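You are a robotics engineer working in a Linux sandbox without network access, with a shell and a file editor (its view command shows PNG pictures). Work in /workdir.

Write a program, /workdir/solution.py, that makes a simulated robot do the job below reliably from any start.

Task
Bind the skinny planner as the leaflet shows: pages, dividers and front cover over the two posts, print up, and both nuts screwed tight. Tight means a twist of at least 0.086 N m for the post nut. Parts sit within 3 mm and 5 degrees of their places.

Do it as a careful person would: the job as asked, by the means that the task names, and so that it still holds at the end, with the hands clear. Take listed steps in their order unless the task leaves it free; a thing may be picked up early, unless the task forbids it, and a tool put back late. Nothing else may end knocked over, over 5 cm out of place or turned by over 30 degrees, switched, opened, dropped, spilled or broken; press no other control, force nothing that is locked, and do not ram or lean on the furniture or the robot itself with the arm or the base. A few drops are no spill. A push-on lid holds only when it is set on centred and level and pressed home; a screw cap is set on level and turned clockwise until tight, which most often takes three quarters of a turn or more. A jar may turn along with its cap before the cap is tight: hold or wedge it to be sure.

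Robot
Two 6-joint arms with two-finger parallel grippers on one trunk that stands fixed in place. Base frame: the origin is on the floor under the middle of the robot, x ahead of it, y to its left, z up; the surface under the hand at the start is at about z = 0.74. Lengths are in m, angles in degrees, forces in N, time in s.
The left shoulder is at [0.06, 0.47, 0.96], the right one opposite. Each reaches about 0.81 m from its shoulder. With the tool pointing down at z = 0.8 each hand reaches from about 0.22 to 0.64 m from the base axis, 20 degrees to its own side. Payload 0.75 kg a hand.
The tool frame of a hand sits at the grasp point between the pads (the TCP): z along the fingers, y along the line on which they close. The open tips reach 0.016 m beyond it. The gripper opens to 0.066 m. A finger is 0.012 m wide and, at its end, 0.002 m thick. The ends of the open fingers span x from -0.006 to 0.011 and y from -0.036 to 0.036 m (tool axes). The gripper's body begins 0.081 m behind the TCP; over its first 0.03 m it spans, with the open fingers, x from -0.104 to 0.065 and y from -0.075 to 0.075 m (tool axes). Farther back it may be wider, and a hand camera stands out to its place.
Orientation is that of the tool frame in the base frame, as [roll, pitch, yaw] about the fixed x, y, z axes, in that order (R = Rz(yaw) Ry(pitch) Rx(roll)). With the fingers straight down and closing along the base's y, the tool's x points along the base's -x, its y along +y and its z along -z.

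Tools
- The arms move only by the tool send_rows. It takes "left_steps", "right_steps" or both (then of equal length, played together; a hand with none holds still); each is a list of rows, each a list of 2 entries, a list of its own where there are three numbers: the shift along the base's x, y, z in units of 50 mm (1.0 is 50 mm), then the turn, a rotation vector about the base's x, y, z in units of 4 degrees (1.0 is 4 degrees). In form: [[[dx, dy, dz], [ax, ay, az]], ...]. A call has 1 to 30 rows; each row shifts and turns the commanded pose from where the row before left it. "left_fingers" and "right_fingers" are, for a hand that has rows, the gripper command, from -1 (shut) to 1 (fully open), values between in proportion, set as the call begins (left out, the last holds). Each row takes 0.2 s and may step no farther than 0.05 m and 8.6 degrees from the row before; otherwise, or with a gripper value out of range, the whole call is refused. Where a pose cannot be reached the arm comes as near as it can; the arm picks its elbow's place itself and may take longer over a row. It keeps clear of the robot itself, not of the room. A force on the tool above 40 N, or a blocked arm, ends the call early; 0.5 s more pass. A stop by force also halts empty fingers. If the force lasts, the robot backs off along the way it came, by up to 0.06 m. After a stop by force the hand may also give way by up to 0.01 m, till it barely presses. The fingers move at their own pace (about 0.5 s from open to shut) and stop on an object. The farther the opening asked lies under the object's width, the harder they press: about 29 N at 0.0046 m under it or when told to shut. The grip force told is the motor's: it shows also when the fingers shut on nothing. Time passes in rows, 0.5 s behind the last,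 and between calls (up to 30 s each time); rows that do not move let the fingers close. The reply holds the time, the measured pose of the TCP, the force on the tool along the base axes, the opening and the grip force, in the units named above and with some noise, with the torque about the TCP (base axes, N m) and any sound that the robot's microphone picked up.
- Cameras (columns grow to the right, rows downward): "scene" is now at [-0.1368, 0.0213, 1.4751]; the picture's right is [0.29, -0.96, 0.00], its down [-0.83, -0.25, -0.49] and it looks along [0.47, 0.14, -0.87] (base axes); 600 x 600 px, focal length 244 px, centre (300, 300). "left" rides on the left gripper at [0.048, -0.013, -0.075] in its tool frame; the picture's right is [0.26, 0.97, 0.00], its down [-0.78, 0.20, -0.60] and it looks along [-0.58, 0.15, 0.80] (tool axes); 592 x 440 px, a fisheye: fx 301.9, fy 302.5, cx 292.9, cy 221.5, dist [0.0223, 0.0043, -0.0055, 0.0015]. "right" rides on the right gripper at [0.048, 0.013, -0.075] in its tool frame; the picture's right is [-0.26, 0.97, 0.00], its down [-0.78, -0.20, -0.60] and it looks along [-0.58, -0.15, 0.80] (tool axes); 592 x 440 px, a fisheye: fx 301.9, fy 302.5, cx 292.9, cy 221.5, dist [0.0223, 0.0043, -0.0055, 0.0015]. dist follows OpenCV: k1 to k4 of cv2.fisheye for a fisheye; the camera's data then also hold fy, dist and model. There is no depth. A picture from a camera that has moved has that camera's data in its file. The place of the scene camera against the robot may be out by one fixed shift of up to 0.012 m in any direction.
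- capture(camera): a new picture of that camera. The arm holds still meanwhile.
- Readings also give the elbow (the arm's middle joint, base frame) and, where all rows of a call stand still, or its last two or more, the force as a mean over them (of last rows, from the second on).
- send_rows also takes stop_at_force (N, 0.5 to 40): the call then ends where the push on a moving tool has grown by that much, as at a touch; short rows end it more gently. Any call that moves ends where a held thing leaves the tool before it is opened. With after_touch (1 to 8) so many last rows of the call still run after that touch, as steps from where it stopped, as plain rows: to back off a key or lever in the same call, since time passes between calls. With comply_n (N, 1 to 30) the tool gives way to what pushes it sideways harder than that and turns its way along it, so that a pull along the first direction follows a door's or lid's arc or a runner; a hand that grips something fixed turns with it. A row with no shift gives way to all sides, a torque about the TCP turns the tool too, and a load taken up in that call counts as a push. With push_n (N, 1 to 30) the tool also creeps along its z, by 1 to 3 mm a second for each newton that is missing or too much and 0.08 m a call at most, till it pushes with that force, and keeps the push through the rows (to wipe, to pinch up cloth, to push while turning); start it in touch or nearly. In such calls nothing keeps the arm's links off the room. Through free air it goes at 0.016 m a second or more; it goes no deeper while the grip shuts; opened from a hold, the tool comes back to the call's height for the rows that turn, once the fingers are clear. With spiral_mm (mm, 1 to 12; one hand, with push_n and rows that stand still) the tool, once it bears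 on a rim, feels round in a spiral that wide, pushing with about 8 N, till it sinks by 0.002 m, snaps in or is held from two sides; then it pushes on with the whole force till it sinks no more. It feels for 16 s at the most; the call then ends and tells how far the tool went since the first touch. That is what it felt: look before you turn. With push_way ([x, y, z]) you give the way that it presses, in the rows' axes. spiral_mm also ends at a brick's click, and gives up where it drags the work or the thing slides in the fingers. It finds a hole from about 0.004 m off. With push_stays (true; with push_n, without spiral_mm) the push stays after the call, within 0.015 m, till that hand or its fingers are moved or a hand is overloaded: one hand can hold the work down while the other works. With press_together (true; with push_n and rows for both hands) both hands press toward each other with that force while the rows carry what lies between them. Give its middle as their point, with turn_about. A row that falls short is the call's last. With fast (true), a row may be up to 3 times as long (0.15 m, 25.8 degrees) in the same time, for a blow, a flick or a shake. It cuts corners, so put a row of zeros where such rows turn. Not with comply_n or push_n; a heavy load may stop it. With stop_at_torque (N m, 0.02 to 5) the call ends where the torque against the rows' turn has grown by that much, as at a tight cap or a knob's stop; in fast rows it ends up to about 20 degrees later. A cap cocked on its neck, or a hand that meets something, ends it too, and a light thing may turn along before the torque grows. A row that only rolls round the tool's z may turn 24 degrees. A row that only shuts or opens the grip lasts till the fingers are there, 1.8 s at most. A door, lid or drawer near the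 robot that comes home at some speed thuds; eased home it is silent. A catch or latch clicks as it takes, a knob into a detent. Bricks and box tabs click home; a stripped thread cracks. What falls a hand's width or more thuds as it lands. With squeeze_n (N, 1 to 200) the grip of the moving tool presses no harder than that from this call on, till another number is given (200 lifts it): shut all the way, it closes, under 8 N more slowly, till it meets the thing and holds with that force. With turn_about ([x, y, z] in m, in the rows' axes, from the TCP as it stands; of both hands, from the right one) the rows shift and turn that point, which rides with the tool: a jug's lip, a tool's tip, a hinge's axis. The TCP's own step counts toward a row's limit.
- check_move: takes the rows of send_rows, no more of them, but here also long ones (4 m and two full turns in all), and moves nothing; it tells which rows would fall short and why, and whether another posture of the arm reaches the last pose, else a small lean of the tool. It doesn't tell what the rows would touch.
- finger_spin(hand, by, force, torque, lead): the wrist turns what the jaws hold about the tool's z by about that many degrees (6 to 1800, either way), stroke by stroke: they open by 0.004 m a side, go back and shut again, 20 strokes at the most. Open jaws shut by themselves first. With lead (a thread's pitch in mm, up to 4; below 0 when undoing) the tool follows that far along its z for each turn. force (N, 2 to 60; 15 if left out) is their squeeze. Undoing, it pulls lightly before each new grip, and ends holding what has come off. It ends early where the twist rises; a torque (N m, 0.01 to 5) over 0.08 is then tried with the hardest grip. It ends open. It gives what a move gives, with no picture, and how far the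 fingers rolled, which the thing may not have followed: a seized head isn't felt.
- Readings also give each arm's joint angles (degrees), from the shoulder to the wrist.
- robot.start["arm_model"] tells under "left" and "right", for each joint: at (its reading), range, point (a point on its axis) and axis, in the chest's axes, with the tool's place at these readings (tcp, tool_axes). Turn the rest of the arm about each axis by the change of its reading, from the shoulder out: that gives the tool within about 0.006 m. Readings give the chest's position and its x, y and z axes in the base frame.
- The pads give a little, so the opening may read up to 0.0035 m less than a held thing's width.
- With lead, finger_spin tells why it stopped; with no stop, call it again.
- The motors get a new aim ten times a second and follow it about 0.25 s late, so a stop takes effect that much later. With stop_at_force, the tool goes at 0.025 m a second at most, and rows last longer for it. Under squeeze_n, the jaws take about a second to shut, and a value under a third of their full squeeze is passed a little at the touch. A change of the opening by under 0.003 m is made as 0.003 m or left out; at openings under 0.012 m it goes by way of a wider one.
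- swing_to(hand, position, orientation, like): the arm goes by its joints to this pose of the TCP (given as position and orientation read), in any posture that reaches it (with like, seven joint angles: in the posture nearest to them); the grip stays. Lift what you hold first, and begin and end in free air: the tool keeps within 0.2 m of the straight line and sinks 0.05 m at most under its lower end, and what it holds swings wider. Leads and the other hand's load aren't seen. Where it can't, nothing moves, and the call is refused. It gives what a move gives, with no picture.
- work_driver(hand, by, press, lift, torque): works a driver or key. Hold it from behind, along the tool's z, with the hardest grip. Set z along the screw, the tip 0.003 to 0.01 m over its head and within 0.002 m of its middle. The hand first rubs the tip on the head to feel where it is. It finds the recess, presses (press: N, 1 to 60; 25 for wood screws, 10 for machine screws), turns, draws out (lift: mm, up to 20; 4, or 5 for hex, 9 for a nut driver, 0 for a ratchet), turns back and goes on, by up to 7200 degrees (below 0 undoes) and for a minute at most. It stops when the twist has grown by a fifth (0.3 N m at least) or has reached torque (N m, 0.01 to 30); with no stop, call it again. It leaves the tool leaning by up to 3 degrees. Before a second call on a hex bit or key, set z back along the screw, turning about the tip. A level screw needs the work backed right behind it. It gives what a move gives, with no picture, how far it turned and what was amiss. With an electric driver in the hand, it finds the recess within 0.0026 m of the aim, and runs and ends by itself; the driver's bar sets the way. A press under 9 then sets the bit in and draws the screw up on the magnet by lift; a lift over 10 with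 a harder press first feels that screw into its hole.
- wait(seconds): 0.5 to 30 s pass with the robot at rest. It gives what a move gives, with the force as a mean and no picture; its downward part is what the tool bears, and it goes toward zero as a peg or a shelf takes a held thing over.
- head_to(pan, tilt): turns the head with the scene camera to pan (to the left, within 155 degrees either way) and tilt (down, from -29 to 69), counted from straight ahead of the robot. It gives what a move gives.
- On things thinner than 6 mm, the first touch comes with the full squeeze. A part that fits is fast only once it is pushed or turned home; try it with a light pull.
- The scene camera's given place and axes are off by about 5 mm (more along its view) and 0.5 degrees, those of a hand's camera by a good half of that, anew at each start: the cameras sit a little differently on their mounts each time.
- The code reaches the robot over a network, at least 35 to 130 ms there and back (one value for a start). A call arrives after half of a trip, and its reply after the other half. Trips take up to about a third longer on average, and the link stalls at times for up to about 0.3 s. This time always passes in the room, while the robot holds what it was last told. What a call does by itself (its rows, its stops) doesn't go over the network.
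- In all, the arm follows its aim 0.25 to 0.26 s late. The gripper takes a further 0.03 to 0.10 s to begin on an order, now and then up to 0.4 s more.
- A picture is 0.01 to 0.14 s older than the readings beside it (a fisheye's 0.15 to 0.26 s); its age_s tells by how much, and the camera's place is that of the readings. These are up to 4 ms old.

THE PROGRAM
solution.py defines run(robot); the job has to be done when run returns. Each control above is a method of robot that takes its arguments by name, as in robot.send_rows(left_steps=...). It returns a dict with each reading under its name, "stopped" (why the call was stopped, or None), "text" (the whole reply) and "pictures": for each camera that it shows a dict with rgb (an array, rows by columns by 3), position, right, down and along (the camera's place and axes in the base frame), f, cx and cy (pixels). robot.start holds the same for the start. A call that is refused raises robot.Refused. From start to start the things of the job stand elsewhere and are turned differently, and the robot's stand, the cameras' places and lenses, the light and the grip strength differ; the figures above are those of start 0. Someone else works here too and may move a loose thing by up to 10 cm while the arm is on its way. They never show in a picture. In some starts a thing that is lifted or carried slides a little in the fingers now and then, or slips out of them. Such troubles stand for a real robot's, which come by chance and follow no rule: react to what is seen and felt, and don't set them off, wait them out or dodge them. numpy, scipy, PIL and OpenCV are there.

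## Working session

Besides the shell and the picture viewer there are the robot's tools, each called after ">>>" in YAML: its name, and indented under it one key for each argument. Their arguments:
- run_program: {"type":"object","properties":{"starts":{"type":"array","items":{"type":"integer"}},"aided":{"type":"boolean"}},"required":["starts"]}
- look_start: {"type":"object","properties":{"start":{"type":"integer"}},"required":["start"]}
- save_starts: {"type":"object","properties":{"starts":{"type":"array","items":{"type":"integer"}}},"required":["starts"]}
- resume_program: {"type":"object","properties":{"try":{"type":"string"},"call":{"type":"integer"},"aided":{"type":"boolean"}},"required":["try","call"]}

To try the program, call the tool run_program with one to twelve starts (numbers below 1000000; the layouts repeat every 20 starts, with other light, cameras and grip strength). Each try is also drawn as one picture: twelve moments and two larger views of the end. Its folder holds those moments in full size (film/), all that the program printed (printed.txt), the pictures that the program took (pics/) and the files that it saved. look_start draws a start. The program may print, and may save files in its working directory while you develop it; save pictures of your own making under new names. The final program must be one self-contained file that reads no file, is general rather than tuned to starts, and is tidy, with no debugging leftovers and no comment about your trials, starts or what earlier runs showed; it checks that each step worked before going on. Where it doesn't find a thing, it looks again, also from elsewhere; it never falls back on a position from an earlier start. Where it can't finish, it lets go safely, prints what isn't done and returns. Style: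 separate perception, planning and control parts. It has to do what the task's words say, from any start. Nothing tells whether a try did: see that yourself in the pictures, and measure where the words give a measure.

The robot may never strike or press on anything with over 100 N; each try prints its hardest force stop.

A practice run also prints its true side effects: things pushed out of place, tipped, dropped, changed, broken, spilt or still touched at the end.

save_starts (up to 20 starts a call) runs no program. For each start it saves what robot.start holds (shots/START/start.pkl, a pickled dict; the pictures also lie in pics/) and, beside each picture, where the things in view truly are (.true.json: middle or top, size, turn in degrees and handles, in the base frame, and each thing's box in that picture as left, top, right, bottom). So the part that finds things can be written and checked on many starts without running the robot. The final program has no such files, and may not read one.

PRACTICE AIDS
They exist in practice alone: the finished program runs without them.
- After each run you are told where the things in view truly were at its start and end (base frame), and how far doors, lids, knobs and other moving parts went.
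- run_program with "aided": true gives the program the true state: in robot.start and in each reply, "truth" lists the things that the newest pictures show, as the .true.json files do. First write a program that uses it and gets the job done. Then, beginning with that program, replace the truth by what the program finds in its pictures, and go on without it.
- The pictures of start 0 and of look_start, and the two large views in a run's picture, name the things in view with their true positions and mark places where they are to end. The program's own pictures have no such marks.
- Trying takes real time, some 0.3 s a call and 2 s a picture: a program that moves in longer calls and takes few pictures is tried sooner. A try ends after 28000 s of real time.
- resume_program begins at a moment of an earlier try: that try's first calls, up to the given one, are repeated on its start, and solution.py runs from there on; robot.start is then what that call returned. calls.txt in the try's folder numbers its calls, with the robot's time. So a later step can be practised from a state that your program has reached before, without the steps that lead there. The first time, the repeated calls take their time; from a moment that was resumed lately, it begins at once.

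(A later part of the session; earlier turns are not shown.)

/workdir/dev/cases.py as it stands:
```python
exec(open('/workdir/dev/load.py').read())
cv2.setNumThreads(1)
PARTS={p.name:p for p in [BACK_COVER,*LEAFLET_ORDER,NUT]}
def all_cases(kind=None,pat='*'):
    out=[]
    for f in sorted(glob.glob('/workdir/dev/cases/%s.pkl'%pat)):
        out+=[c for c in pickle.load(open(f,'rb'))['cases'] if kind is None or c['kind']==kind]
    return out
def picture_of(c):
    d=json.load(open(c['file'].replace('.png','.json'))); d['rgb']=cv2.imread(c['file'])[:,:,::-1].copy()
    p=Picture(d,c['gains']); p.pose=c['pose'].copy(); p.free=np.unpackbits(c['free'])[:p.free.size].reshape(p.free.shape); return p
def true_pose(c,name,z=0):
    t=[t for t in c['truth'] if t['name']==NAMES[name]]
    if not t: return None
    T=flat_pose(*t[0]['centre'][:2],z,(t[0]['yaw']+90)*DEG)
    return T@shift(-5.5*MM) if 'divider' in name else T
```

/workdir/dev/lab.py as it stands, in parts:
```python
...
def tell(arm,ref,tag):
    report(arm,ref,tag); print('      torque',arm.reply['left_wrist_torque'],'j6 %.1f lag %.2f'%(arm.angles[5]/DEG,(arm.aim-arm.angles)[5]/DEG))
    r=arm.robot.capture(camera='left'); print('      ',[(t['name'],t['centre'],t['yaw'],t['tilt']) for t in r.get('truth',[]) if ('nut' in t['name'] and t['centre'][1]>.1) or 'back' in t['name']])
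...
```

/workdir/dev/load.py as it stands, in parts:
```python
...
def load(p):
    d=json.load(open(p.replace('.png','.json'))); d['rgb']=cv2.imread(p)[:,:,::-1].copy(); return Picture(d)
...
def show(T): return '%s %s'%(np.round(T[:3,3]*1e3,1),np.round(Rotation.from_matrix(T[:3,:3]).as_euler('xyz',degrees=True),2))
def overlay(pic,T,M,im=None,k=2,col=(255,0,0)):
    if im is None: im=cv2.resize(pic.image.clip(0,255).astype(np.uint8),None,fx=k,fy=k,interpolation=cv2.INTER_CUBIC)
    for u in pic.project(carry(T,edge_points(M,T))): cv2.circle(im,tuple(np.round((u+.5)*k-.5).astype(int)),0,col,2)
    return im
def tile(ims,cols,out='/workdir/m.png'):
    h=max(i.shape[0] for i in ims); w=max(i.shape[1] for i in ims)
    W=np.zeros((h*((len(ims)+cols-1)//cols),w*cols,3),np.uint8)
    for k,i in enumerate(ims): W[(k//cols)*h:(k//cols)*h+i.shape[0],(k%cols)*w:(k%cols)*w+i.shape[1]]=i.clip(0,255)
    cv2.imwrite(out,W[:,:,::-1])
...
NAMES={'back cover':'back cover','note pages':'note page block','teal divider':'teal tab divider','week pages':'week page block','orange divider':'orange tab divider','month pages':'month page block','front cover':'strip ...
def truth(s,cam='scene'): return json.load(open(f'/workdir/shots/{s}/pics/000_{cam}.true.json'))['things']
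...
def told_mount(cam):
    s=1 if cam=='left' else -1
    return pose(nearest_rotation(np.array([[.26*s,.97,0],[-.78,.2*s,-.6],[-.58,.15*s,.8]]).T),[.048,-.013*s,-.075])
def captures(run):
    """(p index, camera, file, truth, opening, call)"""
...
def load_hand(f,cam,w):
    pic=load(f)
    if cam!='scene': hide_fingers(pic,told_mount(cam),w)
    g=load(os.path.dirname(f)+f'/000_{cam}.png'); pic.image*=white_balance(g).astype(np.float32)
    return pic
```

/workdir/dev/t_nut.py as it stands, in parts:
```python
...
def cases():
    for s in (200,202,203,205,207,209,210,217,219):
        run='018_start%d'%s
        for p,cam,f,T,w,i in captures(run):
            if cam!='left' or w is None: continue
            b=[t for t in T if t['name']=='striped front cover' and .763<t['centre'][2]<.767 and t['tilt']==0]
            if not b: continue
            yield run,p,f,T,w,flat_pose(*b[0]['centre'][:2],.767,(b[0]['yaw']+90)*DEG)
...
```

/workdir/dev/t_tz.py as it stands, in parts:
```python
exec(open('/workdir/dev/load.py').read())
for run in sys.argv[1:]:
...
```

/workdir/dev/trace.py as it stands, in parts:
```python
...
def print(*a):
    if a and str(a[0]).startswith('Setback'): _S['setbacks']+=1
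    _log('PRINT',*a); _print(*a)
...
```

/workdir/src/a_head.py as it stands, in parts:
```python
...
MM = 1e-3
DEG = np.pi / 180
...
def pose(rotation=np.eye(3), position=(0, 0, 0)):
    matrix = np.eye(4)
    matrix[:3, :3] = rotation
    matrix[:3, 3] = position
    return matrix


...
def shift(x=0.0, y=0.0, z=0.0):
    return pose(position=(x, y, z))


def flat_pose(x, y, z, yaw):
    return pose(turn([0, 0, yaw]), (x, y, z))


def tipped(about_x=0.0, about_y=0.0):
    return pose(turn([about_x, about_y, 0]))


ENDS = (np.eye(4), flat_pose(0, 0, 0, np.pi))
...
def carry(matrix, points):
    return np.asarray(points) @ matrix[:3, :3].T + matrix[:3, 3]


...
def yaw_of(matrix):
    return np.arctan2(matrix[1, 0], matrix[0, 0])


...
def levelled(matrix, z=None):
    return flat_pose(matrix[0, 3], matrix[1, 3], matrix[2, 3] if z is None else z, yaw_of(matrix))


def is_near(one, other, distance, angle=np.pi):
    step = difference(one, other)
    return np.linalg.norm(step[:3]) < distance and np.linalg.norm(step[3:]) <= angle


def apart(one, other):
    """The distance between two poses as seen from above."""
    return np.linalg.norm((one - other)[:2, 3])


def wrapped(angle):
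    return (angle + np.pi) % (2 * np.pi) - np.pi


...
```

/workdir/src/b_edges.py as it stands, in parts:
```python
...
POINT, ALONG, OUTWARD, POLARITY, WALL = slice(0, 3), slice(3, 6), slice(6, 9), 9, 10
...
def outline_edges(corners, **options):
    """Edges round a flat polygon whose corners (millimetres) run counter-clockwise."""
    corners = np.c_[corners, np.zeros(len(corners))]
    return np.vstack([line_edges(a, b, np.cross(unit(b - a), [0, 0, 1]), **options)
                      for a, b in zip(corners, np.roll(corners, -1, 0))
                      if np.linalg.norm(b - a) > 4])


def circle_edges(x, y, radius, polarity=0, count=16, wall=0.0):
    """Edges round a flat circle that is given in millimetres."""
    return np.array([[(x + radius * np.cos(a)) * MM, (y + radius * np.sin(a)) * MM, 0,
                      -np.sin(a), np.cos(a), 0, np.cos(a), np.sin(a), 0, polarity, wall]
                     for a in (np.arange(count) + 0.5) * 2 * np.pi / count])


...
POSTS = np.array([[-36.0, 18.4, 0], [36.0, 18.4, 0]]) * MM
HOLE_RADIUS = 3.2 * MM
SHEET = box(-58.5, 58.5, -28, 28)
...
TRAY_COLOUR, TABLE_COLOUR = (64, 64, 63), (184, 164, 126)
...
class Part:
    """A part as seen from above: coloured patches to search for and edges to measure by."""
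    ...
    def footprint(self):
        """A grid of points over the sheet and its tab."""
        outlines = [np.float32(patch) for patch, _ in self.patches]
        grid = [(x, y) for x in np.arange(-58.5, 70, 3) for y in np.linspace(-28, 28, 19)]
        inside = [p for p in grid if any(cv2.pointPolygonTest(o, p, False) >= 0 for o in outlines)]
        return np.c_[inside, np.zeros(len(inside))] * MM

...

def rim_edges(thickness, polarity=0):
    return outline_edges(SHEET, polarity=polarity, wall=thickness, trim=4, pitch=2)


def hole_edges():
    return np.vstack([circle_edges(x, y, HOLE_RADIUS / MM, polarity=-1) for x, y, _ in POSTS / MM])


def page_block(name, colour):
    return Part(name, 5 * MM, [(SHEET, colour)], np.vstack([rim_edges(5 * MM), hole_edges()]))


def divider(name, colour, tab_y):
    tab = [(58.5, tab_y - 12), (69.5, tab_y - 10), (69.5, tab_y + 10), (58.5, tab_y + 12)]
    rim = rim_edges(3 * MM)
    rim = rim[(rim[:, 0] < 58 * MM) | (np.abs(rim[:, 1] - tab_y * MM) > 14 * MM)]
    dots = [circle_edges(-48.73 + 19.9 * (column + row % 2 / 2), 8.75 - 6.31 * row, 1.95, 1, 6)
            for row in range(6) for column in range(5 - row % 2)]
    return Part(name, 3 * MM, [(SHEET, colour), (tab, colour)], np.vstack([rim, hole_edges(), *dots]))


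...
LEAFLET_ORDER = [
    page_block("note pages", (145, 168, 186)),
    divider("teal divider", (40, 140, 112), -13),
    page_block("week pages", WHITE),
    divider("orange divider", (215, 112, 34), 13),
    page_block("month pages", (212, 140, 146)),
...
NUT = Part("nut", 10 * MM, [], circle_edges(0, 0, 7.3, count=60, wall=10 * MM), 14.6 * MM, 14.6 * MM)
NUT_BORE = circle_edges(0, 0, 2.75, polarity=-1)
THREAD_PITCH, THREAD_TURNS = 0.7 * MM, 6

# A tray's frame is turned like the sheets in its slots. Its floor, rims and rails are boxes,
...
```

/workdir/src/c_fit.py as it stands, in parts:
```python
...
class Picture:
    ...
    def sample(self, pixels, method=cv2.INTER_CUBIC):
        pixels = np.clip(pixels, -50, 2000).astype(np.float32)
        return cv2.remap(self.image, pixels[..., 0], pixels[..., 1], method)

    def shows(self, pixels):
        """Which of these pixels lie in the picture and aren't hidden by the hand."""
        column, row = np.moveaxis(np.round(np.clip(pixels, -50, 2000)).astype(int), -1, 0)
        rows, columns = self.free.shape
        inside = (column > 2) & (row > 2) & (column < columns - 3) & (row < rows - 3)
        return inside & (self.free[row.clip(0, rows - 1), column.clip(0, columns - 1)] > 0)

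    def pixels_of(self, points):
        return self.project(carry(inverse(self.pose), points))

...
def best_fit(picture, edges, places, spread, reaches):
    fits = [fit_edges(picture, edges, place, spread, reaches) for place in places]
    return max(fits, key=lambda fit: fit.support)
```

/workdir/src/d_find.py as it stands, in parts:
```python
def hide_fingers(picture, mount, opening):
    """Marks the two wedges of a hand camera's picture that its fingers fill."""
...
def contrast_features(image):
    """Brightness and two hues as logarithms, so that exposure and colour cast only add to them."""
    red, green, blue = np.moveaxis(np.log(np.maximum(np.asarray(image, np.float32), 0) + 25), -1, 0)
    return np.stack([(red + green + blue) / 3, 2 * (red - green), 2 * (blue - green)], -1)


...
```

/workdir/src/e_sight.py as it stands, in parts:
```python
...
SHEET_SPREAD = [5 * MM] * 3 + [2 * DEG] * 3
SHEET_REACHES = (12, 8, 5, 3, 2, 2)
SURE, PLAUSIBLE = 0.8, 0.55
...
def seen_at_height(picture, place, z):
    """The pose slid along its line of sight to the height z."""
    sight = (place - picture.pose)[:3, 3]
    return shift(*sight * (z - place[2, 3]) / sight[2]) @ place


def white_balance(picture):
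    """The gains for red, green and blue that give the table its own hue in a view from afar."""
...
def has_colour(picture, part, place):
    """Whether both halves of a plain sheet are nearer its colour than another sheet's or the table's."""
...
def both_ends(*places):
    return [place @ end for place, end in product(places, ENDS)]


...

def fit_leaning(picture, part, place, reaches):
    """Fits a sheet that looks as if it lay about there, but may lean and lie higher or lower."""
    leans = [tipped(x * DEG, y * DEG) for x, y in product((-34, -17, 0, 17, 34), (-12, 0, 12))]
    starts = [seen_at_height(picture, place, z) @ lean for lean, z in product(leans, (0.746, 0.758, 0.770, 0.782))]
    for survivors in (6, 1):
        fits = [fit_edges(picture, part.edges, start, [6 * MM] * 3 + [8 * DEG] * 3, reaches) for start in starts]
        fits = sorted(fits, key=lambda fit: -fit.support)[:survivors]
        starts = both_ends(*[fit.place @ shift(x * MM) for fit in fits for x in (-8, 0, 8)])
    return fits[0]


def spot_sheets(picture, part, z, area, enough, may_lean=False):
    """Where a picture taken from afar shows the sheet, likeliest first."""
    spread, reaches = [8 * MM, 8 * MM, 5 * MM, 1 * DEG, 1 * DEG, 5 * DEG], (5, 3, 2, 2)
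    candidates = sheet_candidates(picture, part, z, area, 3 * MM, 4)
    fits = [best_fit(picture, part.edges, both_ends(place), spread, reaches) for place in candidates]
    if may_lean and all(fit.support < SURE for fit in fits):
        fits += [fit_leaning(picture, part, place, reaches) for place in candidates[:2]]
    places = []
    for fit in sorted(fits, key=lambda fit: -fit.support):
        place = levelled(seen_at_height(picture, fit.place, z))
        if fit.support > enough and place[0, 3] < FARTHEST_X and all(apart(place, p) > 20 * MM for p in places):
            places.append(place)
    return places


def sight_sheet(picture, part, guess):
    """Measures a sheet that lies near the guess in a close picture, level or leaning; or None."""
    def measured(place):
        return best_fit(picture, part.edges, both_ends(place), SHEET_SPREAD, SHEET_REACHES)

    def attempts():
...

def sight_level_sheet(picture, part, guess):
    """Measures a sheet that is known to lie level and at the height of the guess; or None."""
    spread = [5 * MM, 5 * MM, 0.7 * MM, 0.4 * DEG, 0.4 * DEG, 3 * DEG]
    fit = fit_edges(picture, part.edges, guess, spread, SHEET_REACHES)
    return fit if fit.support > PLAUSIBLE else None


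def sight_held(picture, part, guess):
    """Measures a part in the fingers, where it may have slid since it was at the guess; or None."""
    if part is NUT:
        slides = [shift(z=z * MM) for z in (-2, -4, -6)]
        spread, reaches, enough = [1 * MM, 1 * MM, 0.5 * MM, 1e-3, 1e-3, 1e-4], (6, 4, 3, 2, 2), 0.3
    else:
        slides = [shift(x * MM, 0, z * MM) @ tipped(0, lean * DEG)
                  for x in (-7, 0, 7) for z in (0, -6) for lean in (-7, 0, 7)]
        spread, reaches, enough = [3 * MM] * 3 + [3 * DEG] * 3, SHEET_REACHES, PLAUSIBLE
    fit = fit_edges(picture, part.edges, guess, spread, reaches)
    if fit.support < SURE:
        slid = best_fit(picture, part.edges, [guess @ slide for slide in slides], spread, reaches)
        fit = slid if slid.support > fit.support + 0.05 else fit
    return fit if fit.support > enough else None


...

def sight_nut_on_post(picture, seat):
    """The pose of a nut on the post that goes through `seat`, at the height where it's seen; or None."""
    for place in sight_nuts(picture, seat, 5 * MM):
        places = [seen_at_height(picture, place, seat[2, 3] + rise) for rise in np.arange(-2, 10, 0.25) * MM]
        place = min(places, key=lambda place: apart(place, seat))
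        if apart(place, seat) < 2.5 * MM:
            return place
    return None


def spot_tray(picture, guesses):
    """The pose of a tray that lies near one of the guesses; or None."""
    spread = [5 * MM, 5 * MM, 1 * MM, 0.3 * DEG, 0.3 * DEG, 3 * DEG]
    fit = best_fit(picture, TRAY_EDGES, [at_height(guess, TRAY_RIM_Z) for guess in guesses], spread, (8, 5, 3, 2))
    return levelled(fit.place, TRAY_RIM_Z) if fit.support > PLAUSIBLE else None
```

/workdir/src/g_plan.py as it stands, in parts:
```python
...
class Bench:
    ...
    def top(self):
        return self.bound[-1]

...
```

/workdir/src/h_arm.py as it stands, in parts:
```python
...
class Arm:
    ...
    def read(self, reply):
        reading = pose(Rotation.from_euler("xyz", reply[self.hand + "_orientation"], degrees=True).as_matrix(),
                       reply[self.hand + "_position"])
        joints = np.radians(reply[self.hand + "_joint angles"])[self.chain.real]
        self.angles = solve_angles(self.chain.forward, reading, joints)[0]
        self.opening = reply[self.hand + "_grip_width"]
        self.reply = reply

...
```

```bash
cd /workdir && cp -r src old/src_v2 && python - <<'EOF'
import re
def sub(f,old,new,count=1):
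    s=open('src/'+f).read(); assert s.count(old)>=1,(f,old); open('src/'+f,'w').write(s.replace(old,new,count))
# ---- A1
sub('b_edges.py','''def rim_edges(thickness, polarity=0):
    return outline_edges(SHEET, polarity=polarity, wall=thickness, trim=4, pitch=2)


def hole_edges():
    return np.vstack([circle_edges(x, y, HOLE_RADIUS / MM, polarity=-1) for x, y, _ in POSTS / MM])


def page_block(name, colour):
    return Part(name, 5 * MM, [(SHEET, colour)], np.vstack([rim_edges(5 * MM), hole_edges()]))
''','''def rim_edges(thickness, polarity=0, pitch=2.0):
    return outline_edges(SHEET, polarity=polarity, wall=thickness, trim=4, pitch=pitch)


def hole_edges(count):
    return np.vstack([circle_edges(x, y, HOLE_RADIUS / MM, -1, count) for x, y, _ in POSTS / MM])


def page_block(name, colour):
    """A plain block. Its ends and its holes count for as much as its long sides."""
    sides, ends = rim_edges(5 * MM, pitch=4), rim_edges(5 * MM, pitch=1.7)
    edges = [sides[sides[:, ALONG][:, 1] == 0], ends[ends[:, ALONG][:, 0] == 0], hole_edges(24)]
    return Part(name, 5 * MM, [(SHEET, colour)], np.vstack(edges))
''')
sub('b_edges.py','np.vstack([rim, hole_edges(), *dots])','np.vstack([rim, hole_edges(16), *dots])')
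sub('b_edges.py','''NUT_BORE = circle_edges(0, 0, 2.75, polarity=-1)
''','''NUT_BORE = circle_edges(0, 0, 2.75, polarity=-1)
NUT_FACE = np.vstack([circle_edges(0, 0, 7.2, count=40), circle_edges(0, 0, 2.75, -1, 20)])
''')
sub('e_sight.py','''def fit_leaning(picture''','''def fit_lying(picture, part, place, spread, reaches):
    """Fits a sheet either way round. A poor fit may have caught the long sides alone, so it's slid along them."""
    fit = best_fit(picture, part.edges, both_ends(place), spread, reaches)
    if fit.support < SURE:
        starts = both_ends(*[fit.place @ shift(x * MM) for x in range(-27, 28, 9)])
        fit = max(fit, best_fit(picture, part.edges, starts, spread, reaches), key=lambda fit: fit.support)
    return fit


def fit_leaning(picture''')
sub('e_sight.py','''    fits = [best_fit(picture, part.edges, both_ends(place), spread, reaches) for place in candidates]
''','''    fits = [fit_lying(picture, part, place, spread, reaches) for place in candidates]
''')
sub('e_sight.py','''        return best_fit(picture, part.edges, both_ends(place), SHEET_SPREAD, SHEET_REACHES)
''','''        return fit_lying(picture, part, place, SHEET_SPREAD, SHEET_REACHES)
''')
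# ---- A2
s=open('src/e_sight.py').read()
a=s.index('def sight_level_sheet'); b=s.index('def sight_held')
s=s[:a]+'''def fit_level(picture, edges, places):
    """Fits something that is known to lie level and at the height of the places."""
    spread = [3 * MM, 3 * MM, 0.5 * MM, 0.3 * DEG, 0.3 * DEG, 3 * DEG]
    starts = [shift(x * MM, y * MM) @ place for place in places for x, y in product((0, -2, 2, -4, 4), repeat=2)]
    return best_fit(picture, edges, starts, spread, (4, 3, 2, 2))


def sight_stack(picture, top, known):
    """Measures the top sheet of the planner, which may have been slid since it was known; or None."""
    fit = fit_level(picture, top.edges, [known])
    moved = None if fit.support > SURE else sight_sheet(picture, top, known)
    if moved is not None and not is_near(moved.place @ ENDS[1], known, 8 * MM, 8 * DEG):
        other = fit_level(picture, top.edges, [levelled(seen_at_height(picture, moved.place, known[2, 3]))])
        fit = other if other.support > fit.support + 0.1 else fit
    return fit if fit.support > PLAUSIBLE else None


def sight_round_post(picture, top, known, post):
    """Measures the planner from close by a post, about which it may have swung; or None."""
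    edges = top.edges[np.linalg.norm(top.edges[:, POINT] - post, axis=1) < 60 * MM]
    swings = [known @ shift(*post) @ flat_pose(0, 0, 0, yaw * DEG) @ shift(*-post) for yaw in (0, -5, -10, 5, -20)]
    for places in (swings[:1], swings[1:]):
        fit = fit_level(picture, edges, places)
        if fit.support > SURE:
            return fit
    return None


'''+s[b:]
# ---- A3
s=s.replace('''        slides = [shift(x * MM, 0, z * MM) @ tipped(0, lean * DEG)
                  for x in (-7, 0, 7) for z in (0, -6) for lean in (-7, 0, 7)]
''','''        leans = [tipped(x * DEG, y * DEG) for x, y in ((0, 0), (0, -7), (0, 7), (-9, 0), (9, 0))]
        slides = [shift(x * MM, 0, z * MM) @ lean for x, z, lean in product((-7, 0, 7), (0, -6), leans)]
''')
# ---- A4
a=s.index('def sight_nut_on_post'); b=s.index('def spot_tray')
s=s[:a]+'''def shows_nut(picture, place):
    """Whether the top face of a nut at this place would have the colour or the glint of brass."""
    pixels = picture.pixels_of(carry(place, [circle_edges(0, 0, 5, count=24)[:, POINT]]))
    red, _, blue = np.maximum(picture.sample(pixels)[picture.shows(pixels)], 0).T
    brass = np.maximum(np.log((red + 10) / (blue + 10)), (red - 130) / 100)
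    return len(brass) > 6 and np.percentile(brass, 30) > 0.7


def sight_nut_face(picture, guess):
    """The pose of a nut's top face that is close to the guess; the guess where the picture doesn't tell."""
    starts = [guess @ shift(x * MM, y * MM) for x, y in ((0, 0), (1, 0), (-1, 0), (0, 1), (0, -1))]
    fit = best_fit(picture, NUT_FACE, starts, [1 * MM] * 3 + [1e-4] * 3, (4, 3, 2, 2))
    return seen_at_height(picture, fit.place, guess[2, 3]) if fit.support > 0.5 else guess


'''+s[b:]
open('src/e_sight.py','w').write(s)
EOF
cat > dev/t_meas2.py <<'EOF'
exec(open('/workdir/dev/cases.py').read())
import time
from collections import defaultdict
G=defaultdict(list); t0=time.time(); n_=0
for c in all_cases('measure',sys.argv[1] if len(sys.argv)>1 else '*'):
    n=c['args'][0]
    if n=='nut': continue
    pic=picture_of(c); fit=sight_sheet(pic,PARTS[n],c['args'][1]); T=true_pose(c,n); n_+=1
    if fit is None:
        if T is not None: print('miss',c['run'],c['p'],n,show(c['args'][1]),show(T),c['result'] is not None)
        continue
    if T is None: print('ghost',c['run'],c['p'],n); continue
    A=fit.place; G[c['run'],c['before']['hand']].append((c,np.r_[(A-T)[:2,3]*1e3,wrapped(yaw_of(A)-yaw_of(T))/DEG],T,fit.support))
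sup=[]
for k,g in G.items():
    for c,e,T,s in g:
        near=[x[1] for x in g if apart(x[2],T)<.15]; d=e-np.median(near,0); sup.append(s)
        if np.hypot(*d[:2])>3.5 or abs(d[2])>3 or s<.75: print(k,'p%d'%c['p'],c['args'][0],d,len(near),'sup %.2f'%s,'bound',len(c['before']['bound']))
print(n_,np.percentile(sup,[0,5,25,50]),time.time()-t0)
EOF
python dev/t_meas2.py
```

```text
miss 018_start200 88 week pages [321.2 451.2 763. ] [ 0.    0.   90.64] [367. 254.   0.] [ 0.  0. 69.] False
miss 018_start200 93 week pages [322.4 454.8 763. ] [ 0.    0.   87.46] [367. 254.   0.] [ 0.  0. 69.] False
miss 018_start205 72 note pages [449.1 264.9 748. ] [  0.     0.   128.41] [438. 259.   0.] [  0.   0. 128.] False
miss 018_start217 17 note pages [476.6 380.9 763. ] [  0.     0.   171.87] [458. 387.   0.] [ 0.  0. -8.] False
miss 018_start217 29 note pages [457.1 384.6 763. ] [ 0.    0.   -8.84] [458. 387.   0.] [ 0.  0. -8.] True
miss 018_start217 54 note pages [488.2 377.  763.3] [ 0.    0.   -8.72] [458. 387.   0.] [ 0.  0. -8.] True
miss 018_start217 57 note pages [455.3 381.8 763. ] [ 0.    0.   -8.67] [458. 387.   0.] [ 0.  0. -8.] True
miss 018_start217 59 note pages [477.3 377.1 763. ] [ 0.    0.   -8.45] [458. 387.   0.] [ 0.  0. -8.] False
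miss 018_start217 61 note pages [437.4 384.  763. ] [  0.     0.   171.37] [458. 387.   0.] [ 0.  0. -8.] True
('018_start200', 'left') p7 back cover [-12.84   3.31   2.93] 10 sup 0.98 bound 1
('018_start200', 'right') p27 teal divider [ 3.13 -6.95 -0.08] 6 sup 1.00 bound 1
('018_start202', 'left') p6 back cover [9.64 2.77 1.14] 7 sup 0.99 bound 1
('018_start202', 'right') p30 teal divider [-1.84  5.39 -1.13] 2 sup 1.00 bound 1
('018_start202', 'right') p48 teal divider [ 1.84 -5.39  1.13] 2 sup 1.00 bound 2
('018_start203', 'left') p5 back cover [-6.21 -5.5   0.93] 7 sup 0.98 bound 1
('018_start203', 'right') p22 teal divider [-8.5   6.92  0.15] 3 sup 1.00 bound 1
('018_start205', 'left') p7 back cover [-14.03  -4.08   1.2 ] 9 sup 0.97 bound 1
('018_start205', 'right') p33 teal divider [ 0.   10.95 -1.3 ] 3 sup 1.00 bound 1
('018_start207', 'left') p6 back cover [-3.69  7.96 -1.16] 8 sup 0.99 bound 1
('018_start209', 'left') p6 back cover [ -0.34 -12.19  -0.38] 9 sup 0.99 bound 1
('018_start209', 'right') p27 teal divider [-3.94  0.06  0.42] 2 sup 1.00 bound 1
('018_start209', 'right') p45 teal divider [ 3.94 -0.06 -0.42] 2 sup 1.00 bound 2
('018_start210', 'left') p7 back cover [-4.59  7.19 -3.01] 10 sup 0.99 bound 1
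('018_start210', 'right') p32 teal divider [-13.13  -6.04  -1.03] 3 sup 1.00 bound 1
('018_start214', 'left') p6 back cover [10.51  2.51 -2.73] 2 sup 0.98 bound 1
('018_start214', 'left') p46 note pages [-10.51  -2.51   2.73] 2 sup 0.92 bound 1
('018_start214', 'right') p26 teal divider [16.14  3.87  1.35] 58 sup 1.00 bound 1
('018_start217', 'left') p7 back cover [ 8.15  4.19 -0.82] 8 sup 1.00 bound 1
('018_start217', 'right') p40 teal divider [-1.65 -5.08  0.75] 3 sup 1.00 bound 1
('018_start219', 'left') p5 back cover [ 1.6  -6.97 -0.83] 11 sup 1.00 bound 1
('018_start219', 'left') p96 month pages [  5.93  17.34 179.66] 8 sup 0.54 bound 6
('018_start219', 'right') p23 teal divider [ 5.82 -2.05  1.32] 3 sup 1.00 bound 1
253 [0.54 0.86 0.97 1.  ] 72.12245965003967
```

```bash
cd /workdir && cat > dev/t_m3.py <<'EOF'
exec(open('/workdir/dev/cases.py').read())
C={(c['run'][-3:],c['p']):c for c in all_cases('measure')}
ims=[]
for k in sys.argv[1:]:
    a,b=k.split(':'); c=C[a,int(b)]; p=picture_of(c); part=PARTS[c['args'][0]]
    T=true_pose(c,part.name,c['args'][1][2,3])
    fit=best_fit(p,part.edges,[shift(x*MM,y*MM)@T for x in (-8,-4,0,4,8) for y in (-8,-4,0,4,8)],SHEET_SPREAD,(5,3,2,2))
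    f2=fit_lying(p,part,c['args'][1],SHEET_SPREAD,SHEET_REACHES)
    print(k,'true-seeded %.2f'%fit.support,show(fit.place),has_colour(p,part,fit.place),'| guess %.2f'%f2.support,show(f2.place))
    im=overlay(p,fit.in_camera,part.edges,k=1); im[p.free==0]//=2; ims.append(im)
tile(ims,3)
EOF
python dev/t_m3.py 217:17 217:29 217:54 217:57 205:72 219:96
```

```text
217:17 true-seeded 1.00 [456.5 382.4 764.4] [ 0.25 -0.   -8.59] False | guess 1.00 [456.5 382.4 764.4] [ 0.26  0.01 -8.58]
217:29 true-seeded 1.00 [456.7 382.7 764.4] [ 0.34  0.02 -8.59] False | guess 1.00 [456.7 382.7 764.4] [ 0.34  0.02 -8.59]
217:54 true-seeded 1.00 [455.6 381.8 762.7] [ 0.29  0.44 -8.53] False | guess 1.00 [455.5 381.8 762.7] [ 0.3   0.38 -8.55]
217:57 true-seeded 1.00 [455.2 381.4 762.6] [ 0.06  0.36 -8.65] False | guess 1.00 [455.2 381.4 762.6] [ 0.05  0.36 -8.65]
205:72 true-seeded 0.95 [447.4 263.7 749. ] [ -0.13   0.28 128.35] False | guess 0.95 [447.4 263.7 749. ] [ -0.13   0.28 128.36]
219:96 true-seeded 0.92 [321.5 153.9 764.4] [-0.23 -0.18 71.03] False | guess 0.92 [321.5 153.9 764.4] [-0.21 -0.18 71.03]
```

View /workdir/m.png

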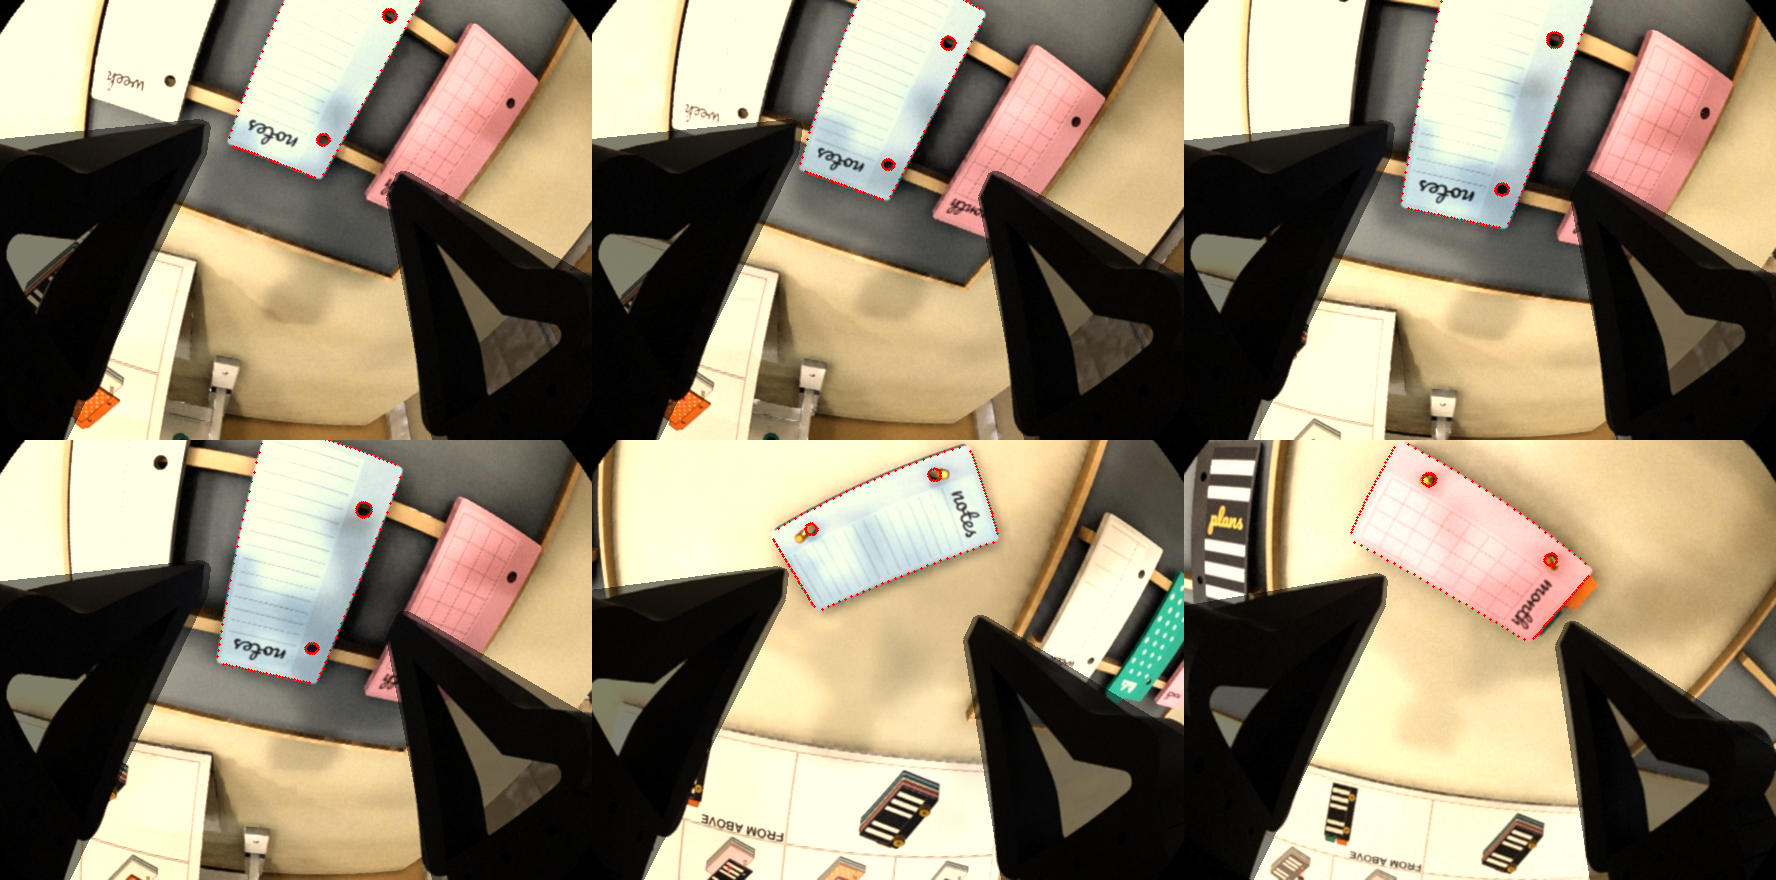

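```bash
cd /workdir && cat > dev/t_col2.py <<'EOF'
exec(open('/workdir/dev/load.py').read())
cv2.setNumThreads(1)
out=[]
GR=np.array([[(x,y,0) for x in np.linspace(-52,52,27)] for y in (-22,-16,-10,10,16,22)])*MM
def one(tag,pic,T,gains):
    for part in LEAFLET_ORDER[:5]:
        t=[t for t in T if t['name']==NAMES[part.name]]
        if not t or t[0]['tilt']>3: continue
        t=t[0]; P=flat_pose(*t['centre'][:2],t['centre'][2]+part.thickness/2,(t['yaw']+90)*DEG)
        if 'divider' in part.name: P=P@shift(-5.5*MM)
        if P[2,3]>.79: continue
        if any(u is not t and u['name'] in NAMES.values() and np.hypot(*np.subtract(u['centre'],t['centre'])[:2])<.05 and .79>u['centre'][2]>t['centre'][2] for u in T): continue
        if pic.shows(pic.pixels_of(carry(P,part.footprint[::7]))).mean()<.5: continue
        fit=best_fit(pic,part.edges,[shift(x*MM,y*MM)@P for x,y in ((0,0),(8,8),(-8,8),(8,-8),(-8,-8))],[8*MM]*3+[2*DEG]*2+[4*DEG],(8,5,3,2,2))
        if fit.support<.75: continue
        px=pic.pixels_of(carry(fit.place,GR))
        out.append(dict(tag=tag,name=part.name,col=pic.sample(px),shown=pic.shows(px),gains=gains,h=pic.pose[2,3],sup=fit.support))
import itertools
if sys.argv[1]=='a':
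  for s in (200,202,203,205,207):
    run='018_start%d'%s; G={}
    for p,cam,f,T,w,i in captures(run):
        if cam not in G: G[cam]=white_balance(load(os.path.dirname(f)+f'/000_{cam}.png'))
        pic=load(f); pic.image*=G[cam].astype(np.float32)
        if cam!='scene': hide_fingers(pic,told_mount(cam),w)
        if cam=='scene' or w>.06: one((run,p,cam),pic,T,G[cam])
else:
  for s in (209,210,214,217,219):
    run='018_start%d'%s; G={}
    for p,cam,f,T,w,i in captures(run)[:130]:
        if cam not in G: G[cam]=white_balance(load(os.path.dirname(f)+f'/000_{cam}.png'))
        pic=load(f); pic.image*=G[cam].astype(np.float32)
        if cam!='scene': hide_fingers(pic,told_mount(cam),w)
        if cam=='scene' or w>.06: one((run,p,cam),pic,T,G[cam])
  for s in range(20):
    for cam in ('scene','left','right'):
        pic=load(f'/workdir/shots/{s}/pics/000_{cam}.png'); g=white_balance(pic); pic.image*=g.astype(np.float32)
        if cam!='scene': hide_fingers(pic,told_mount(cam),.066)
        one((s,0,cam),pic,truth(s,cam),g)
pickle.dump(out,open('/workdir/dev/col_%s.pkl'%sys.argv[1],'wb')); print(len(out))
EOF
time (python dev/t_col2.py a & python dev/t_col2.py b; wait)
```

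```text
397
643
real	0m58.828s
user	1m40.448s
sys	0m0.724s
```

```bash
cd /workdir && cat > dev/t_col3.py <<'EOF'
exec(open('/workdir/dev/load.py').read())
D=pickle.load(open('/workdir/dev/col_a.pkl','rb'))+pickle.load(open('/workdir/dev/col_b.pkl','rb'))
names=[p.name for p in LEAFLET_ORDER[:5]]
im=np.full((900,1800,3),128,np.uint8)
col={'note pages':(0,0,255),'week pages':(255,255,255),'month pages':(255,0,200),'teal divider':(0,255,0),'orange divider':(255,140,0)}
for d in D:
    for half in (slice(0,3),slice(3,6)):
        c=d['col'][half][d['shown'][half]]
        if len(c)<10: continue
        for k,q in enumerate((100,30)):
            cc=c[c.sum(1)<=np.percentile(c.sum(1),q)]; f=contrast_features(np.median(cc,0))
            cv2.circle(im,(int(900*k+400+f[1]*450),int(350-f[2]*450)),2,col[d['name']],-1)
for k in (0,1):
    for c in [p.colour for p in LEAFLET_ORDER[:5]]+[TABLE_COLOUR]:
        f=contrast_features(c); cv2.circle(im,(int(900*k+400+f[1]*450),int(350-f[2]*450)),7,(0,0,0),2)
tile([im],1)
for n in names:
    print(n,sum(d['name']==n for d in D))
    for d in [d for d in D if d['name']==n and np.median(d['col'][d['shown']],0).min()>205][::3][:14]:
        c=d['col'][d['shown']]; cc=c[c.sum(1)<=np.percentile(c.sum(1),20)]
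        print('  ',d['tag'],np.median(c,0).round(),np.median(cc,0).round(),d['gains'].round(2))
EOF
python dev/t_col3.py
```

```text
note pages 211
   ('018_start202', 22, 'left') [209. 225. 230.] [192. 204. 208.] [1.04 1.   0.96]
   ('018_start205', 8, 'left') [213. 229. 232.] [208. 222. 225.] [1.07 1.01 0.92]
   ('018_start205', 17, 'left') [214. 228. 231.] [181. 199. 205.] [1.07 1.01 0.92]
   ('018_start205', 28, 'left') [223. 243. 234.] [203. 222. 229.] [1.07 1.01 0.92]
   ('018_start217', 1, 'left') [237. 248. 227.] [32. 28. 26.] [1.09 1.01 0.9 ]
   ('018_start217', 8, 'left') [232. 246. 229.] [80. 84. 82.] [1.09 1.01 0.9 ]
   ('018_start217', 15, 'left') [222. 234. 224.] [196. 207. 204.] [1.09 1.01 0.9 ]
   ('018_start217', 18, 'left') [252. 256. 229.] [234. 246. 226.] [1.09 1.01 0.9 ]
   ('018_start217', 29, 'left') [230. 243. 228.] [181. 198. 202.] [1.09 1.01 0.9 ]
   ('018_start217', 32, 'left') [241. 253. 229.] [225. 240. 227.] [1.09 1.01 0.9 ]
   ('018_start217', 58, 'left') [213. 230. 227.] [181. 197. 200.] [1.09 1.01 0.9 ]
   ('018_start219', 16, 'left') [215. 229. 234.] [197. 211. 216.] [1.05 1.   0.96]
teal divider 212
week pages 179
   ('018_start202', 26, 'left') [264. 255. 241.] [263. 253. 226.] [1.04 1.   0.96]
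   ('018_start203', 5, 'left') [246. 230. 205.] [199. 180. 159.] [0.99 1.   1.02]
   ('018_start205', 9, 'left') [271. 246. 209.] [249. 224. 191.] [1.07 1.01 0.92]
   ('018_start205', 16, 'left') [271. 258. 234.] [266. 252. 227.] [1.07 1.01 0.92]
   ('018_start205', 27, 'left') [271. 258. 234.] [269. 256. 233.] [1.07 1.01 0.92]
   ('018_start205', 47, 'left') [270. 251. 214.] [251. 223. 185.] [1.07 1.01 0.92]
   ('018_start205', 80, 'left') [271. 258. 232.] [243. 228. 198.] [1.07 1.01 0.92]
   ('018_start209', 21, 'left') [259. 238. 209.] [235. 213. 186.] [1.03 1.01 0.96]
   ('018_start210', 1, 'left') [260. 253. 251.] [260. 253. 238.] [1.02 0.99 0.99]
   ('018_start210', 7, 'left') [260. 252. 232.] [238. 215. 187.] [1.02 0.99 0.99]
   ('018_start210', 17, 'left') [253. 237. 210.] [248. 231. 204.] [1.02 0.99 0.99]
   ('018_start210', 23, 'left') [259. 248. 223.] [254. 236. 210.] [1.02 0.99 0.99]
   ('018_start210', 28, 'left') [260. 252. 228.] [259. 245. 217.] [1.02 0.99 0.99]
   ('018_start210', 41, 'left') [240. 233. 208.] [238. 222. 196.] [1.02 0.99 0.99]
orange divider 202
month pages 236
   ('018_start202', 125, 'left') [263. 215. 205.] [221. 166. 155.] [1.04 1.   0.96]
   ('018_start217', 4, 'left') [277. 222. 211.] [33. 26. 20.] [1.09 1.01 0.9 ]
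```

View /workdir/m.png

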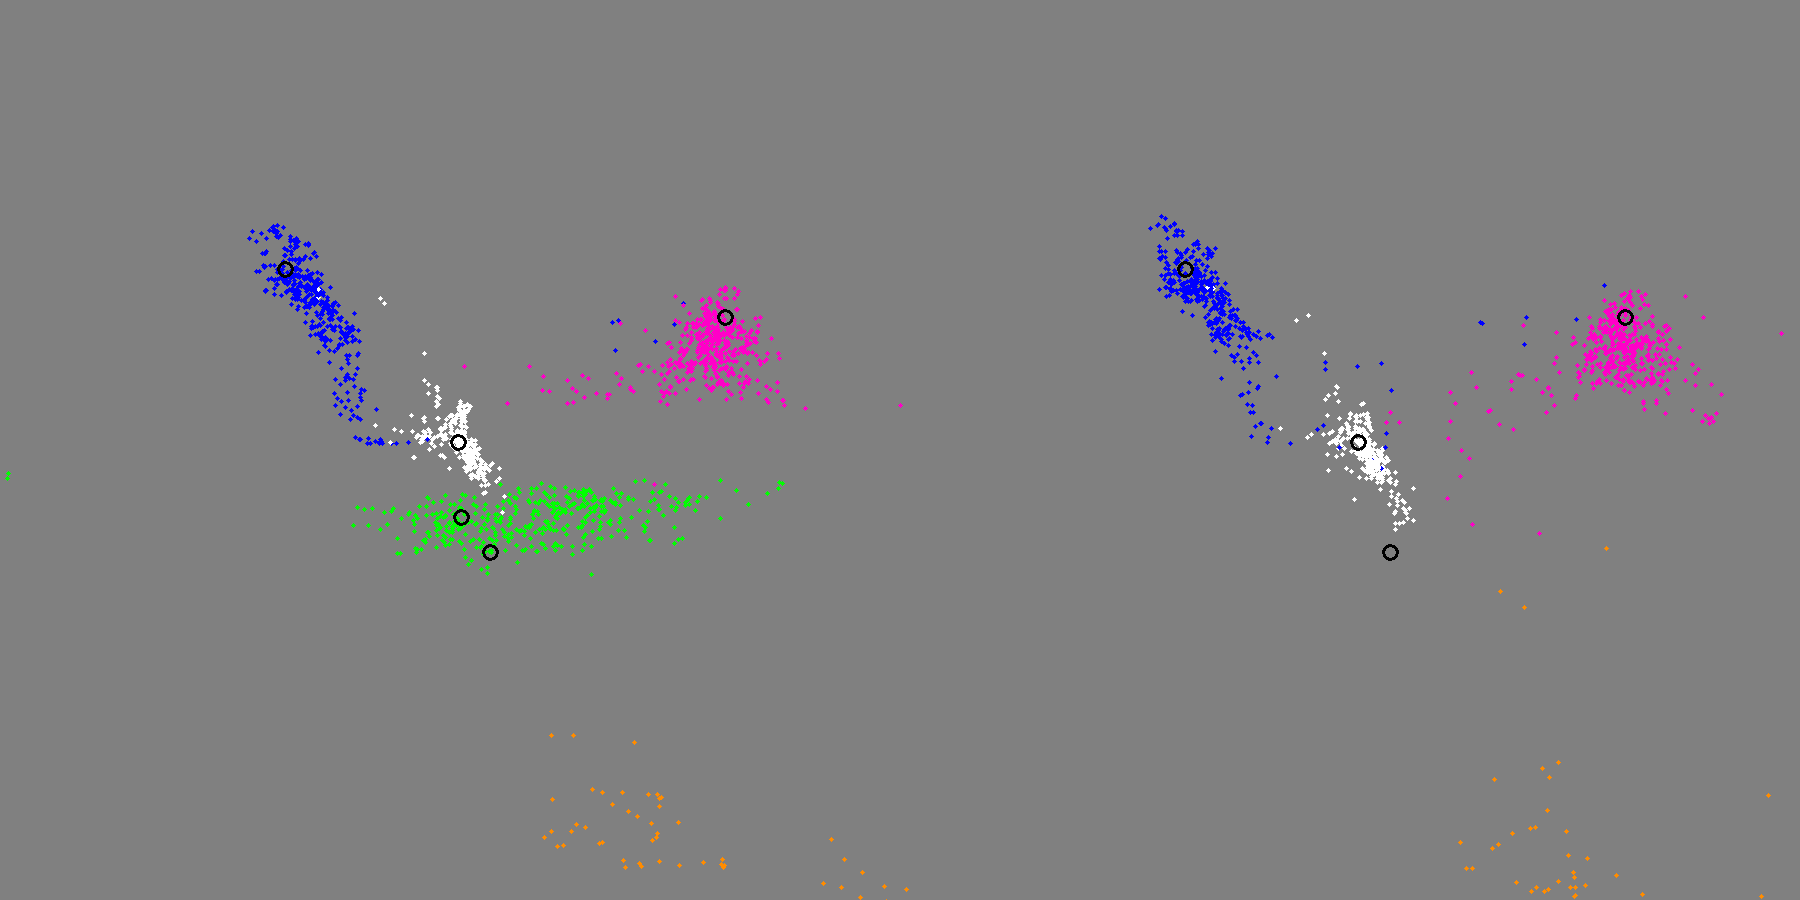

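```bash
cd /workdir && cat > dev/t_col4.py <<'EOF'
exec(open('/workdir/dev/load.py').read())
D=pickle.load(open('/workdir/dev/col_a.pkl','rb'))+pickle.load(open('/workdir/dev/col_b.pkl','rb'))
parts=LEAFLET_ORDER; names=[p.name for p in parts]
PAL=np.array([p.colour for p in parts]+[TABLE_COLOUR],float)
EX=np.geomspace(.4,2.5,40)
def dist(d,half,q,clip,pen):
    c=d['col'][half][d['shown'][half]]
    if len(c)<10: return None
    c=c[c.sum(1)<=np.percentile(c.sum(1),q)]
    obs=contrast_features(np.median(c,0))
    if not clip: return np.linalg.norm((contrast_features(PAL)-obs)*[.3,1,1],axis=1)
    P=contrast_features(np.minimum(PAL[:,None]*EX[:,None],255*d['gains']))
    return np.hypot(np.linalg.norm(P-obs,axis=2),pen*np.log(EX)).min(1)
for q,clip,pen,ratio in [(100,0,0,1.3),(100,1,.3,1.3),(60,1,.3,1.3),(60,1,.2,1.3),(60,1,.15,1.3),(40,1,.2,1.3),(60,1,.2,1.6),(60,1,.1,1.3)]:
    own=[];wrong=[]
    for d in D:
        ds=[x for x in (dist(d,h,q,clip,pen) for h in (slice(0,3),slice(3,6))) if x is not None]
        ok=np.all([x<=ratio*x.min() for x in ds],0); k=names.index(d['name'])
        if not ok[k]: own.append((d['tag'],d['name'][:4]))
        wrong+=[(d['tag'],d['name'][:4],(names+['table'])[j][:4]) for j in np.flatnonzero(ok[:5]) if j!=k]
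    print(q,clip,pen,ratio,len(own),len(wrong))
    if (q,pen,ratio)==(60,.2,1.3): print(own); print(wrong)
EOF
python dev/t_col4.py
```

```text
100 0 0 1.3 57 31
100 1 0.3 1.3 27 4
60 1 0.3 1.3 27 6
60 1 0.2 1.3 26 4
[(('018_start200', 9, 'left'), 'week'), (('018_start200', 12, 'left'), 'week'), (('018_start200', 30, 'right'), 'note'), (('018_start200', 31, 'right'), 'note'), (('018_start200', 44, 'left'), 'week'), (('018_start200', 45, 'left'), 'week'), (('018_start202', 126, 'left'), 'mont'), (('018_start203', 3, 'scene'), 'note'), (('018_start207', 27, 'scene'), 'note'), (('018_start209', 30, 'right'), 'note'), (('018_start209', 31, 'right'), 'note'), (('018_start210', 34, 'right'), 'week'), (('018_start210', 35, 'right'), 'week'), (('018_start214', 10, 'left'), 'week'), (('018_start217', 4, 'left'), 'oran'), (('018_start217', 5, 'left'), 'oran'), (('018_start217', 6, 'left'), 'oran'), (('018_start217', 7, 'left'), 'oran'), (('018_start217', 8, 'left'), 'oran'), (('018_start217', 9, 'left'), 'week'), (('018_start217', 10, 'left'), 'oran'), (('018_start217', 27, 'left'), 'oran'), (('018_start219', 3, 'scene'), 'note'), (('018_start219', 25, 'right'), 'note'), (('018_start219', 25, 'right'), 'mont'), (('018_start219', 26, 'right'), 'note')]
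[(('018_start202', 126, 'left'), 'mont', 'week'), (('018_start210', 34, 'right'), 'week', 'note'), (('018_start210', 35, 'right'), 'week', 'note'), (('018_start219', 25, 'right'), 'mont', 'week')]
60 1 0.15 1.3 25 4
40 1 0.2 1.3 38 1
60 1 0.2 1.6 14 42
60 1 0.1 1.3 27 3
```

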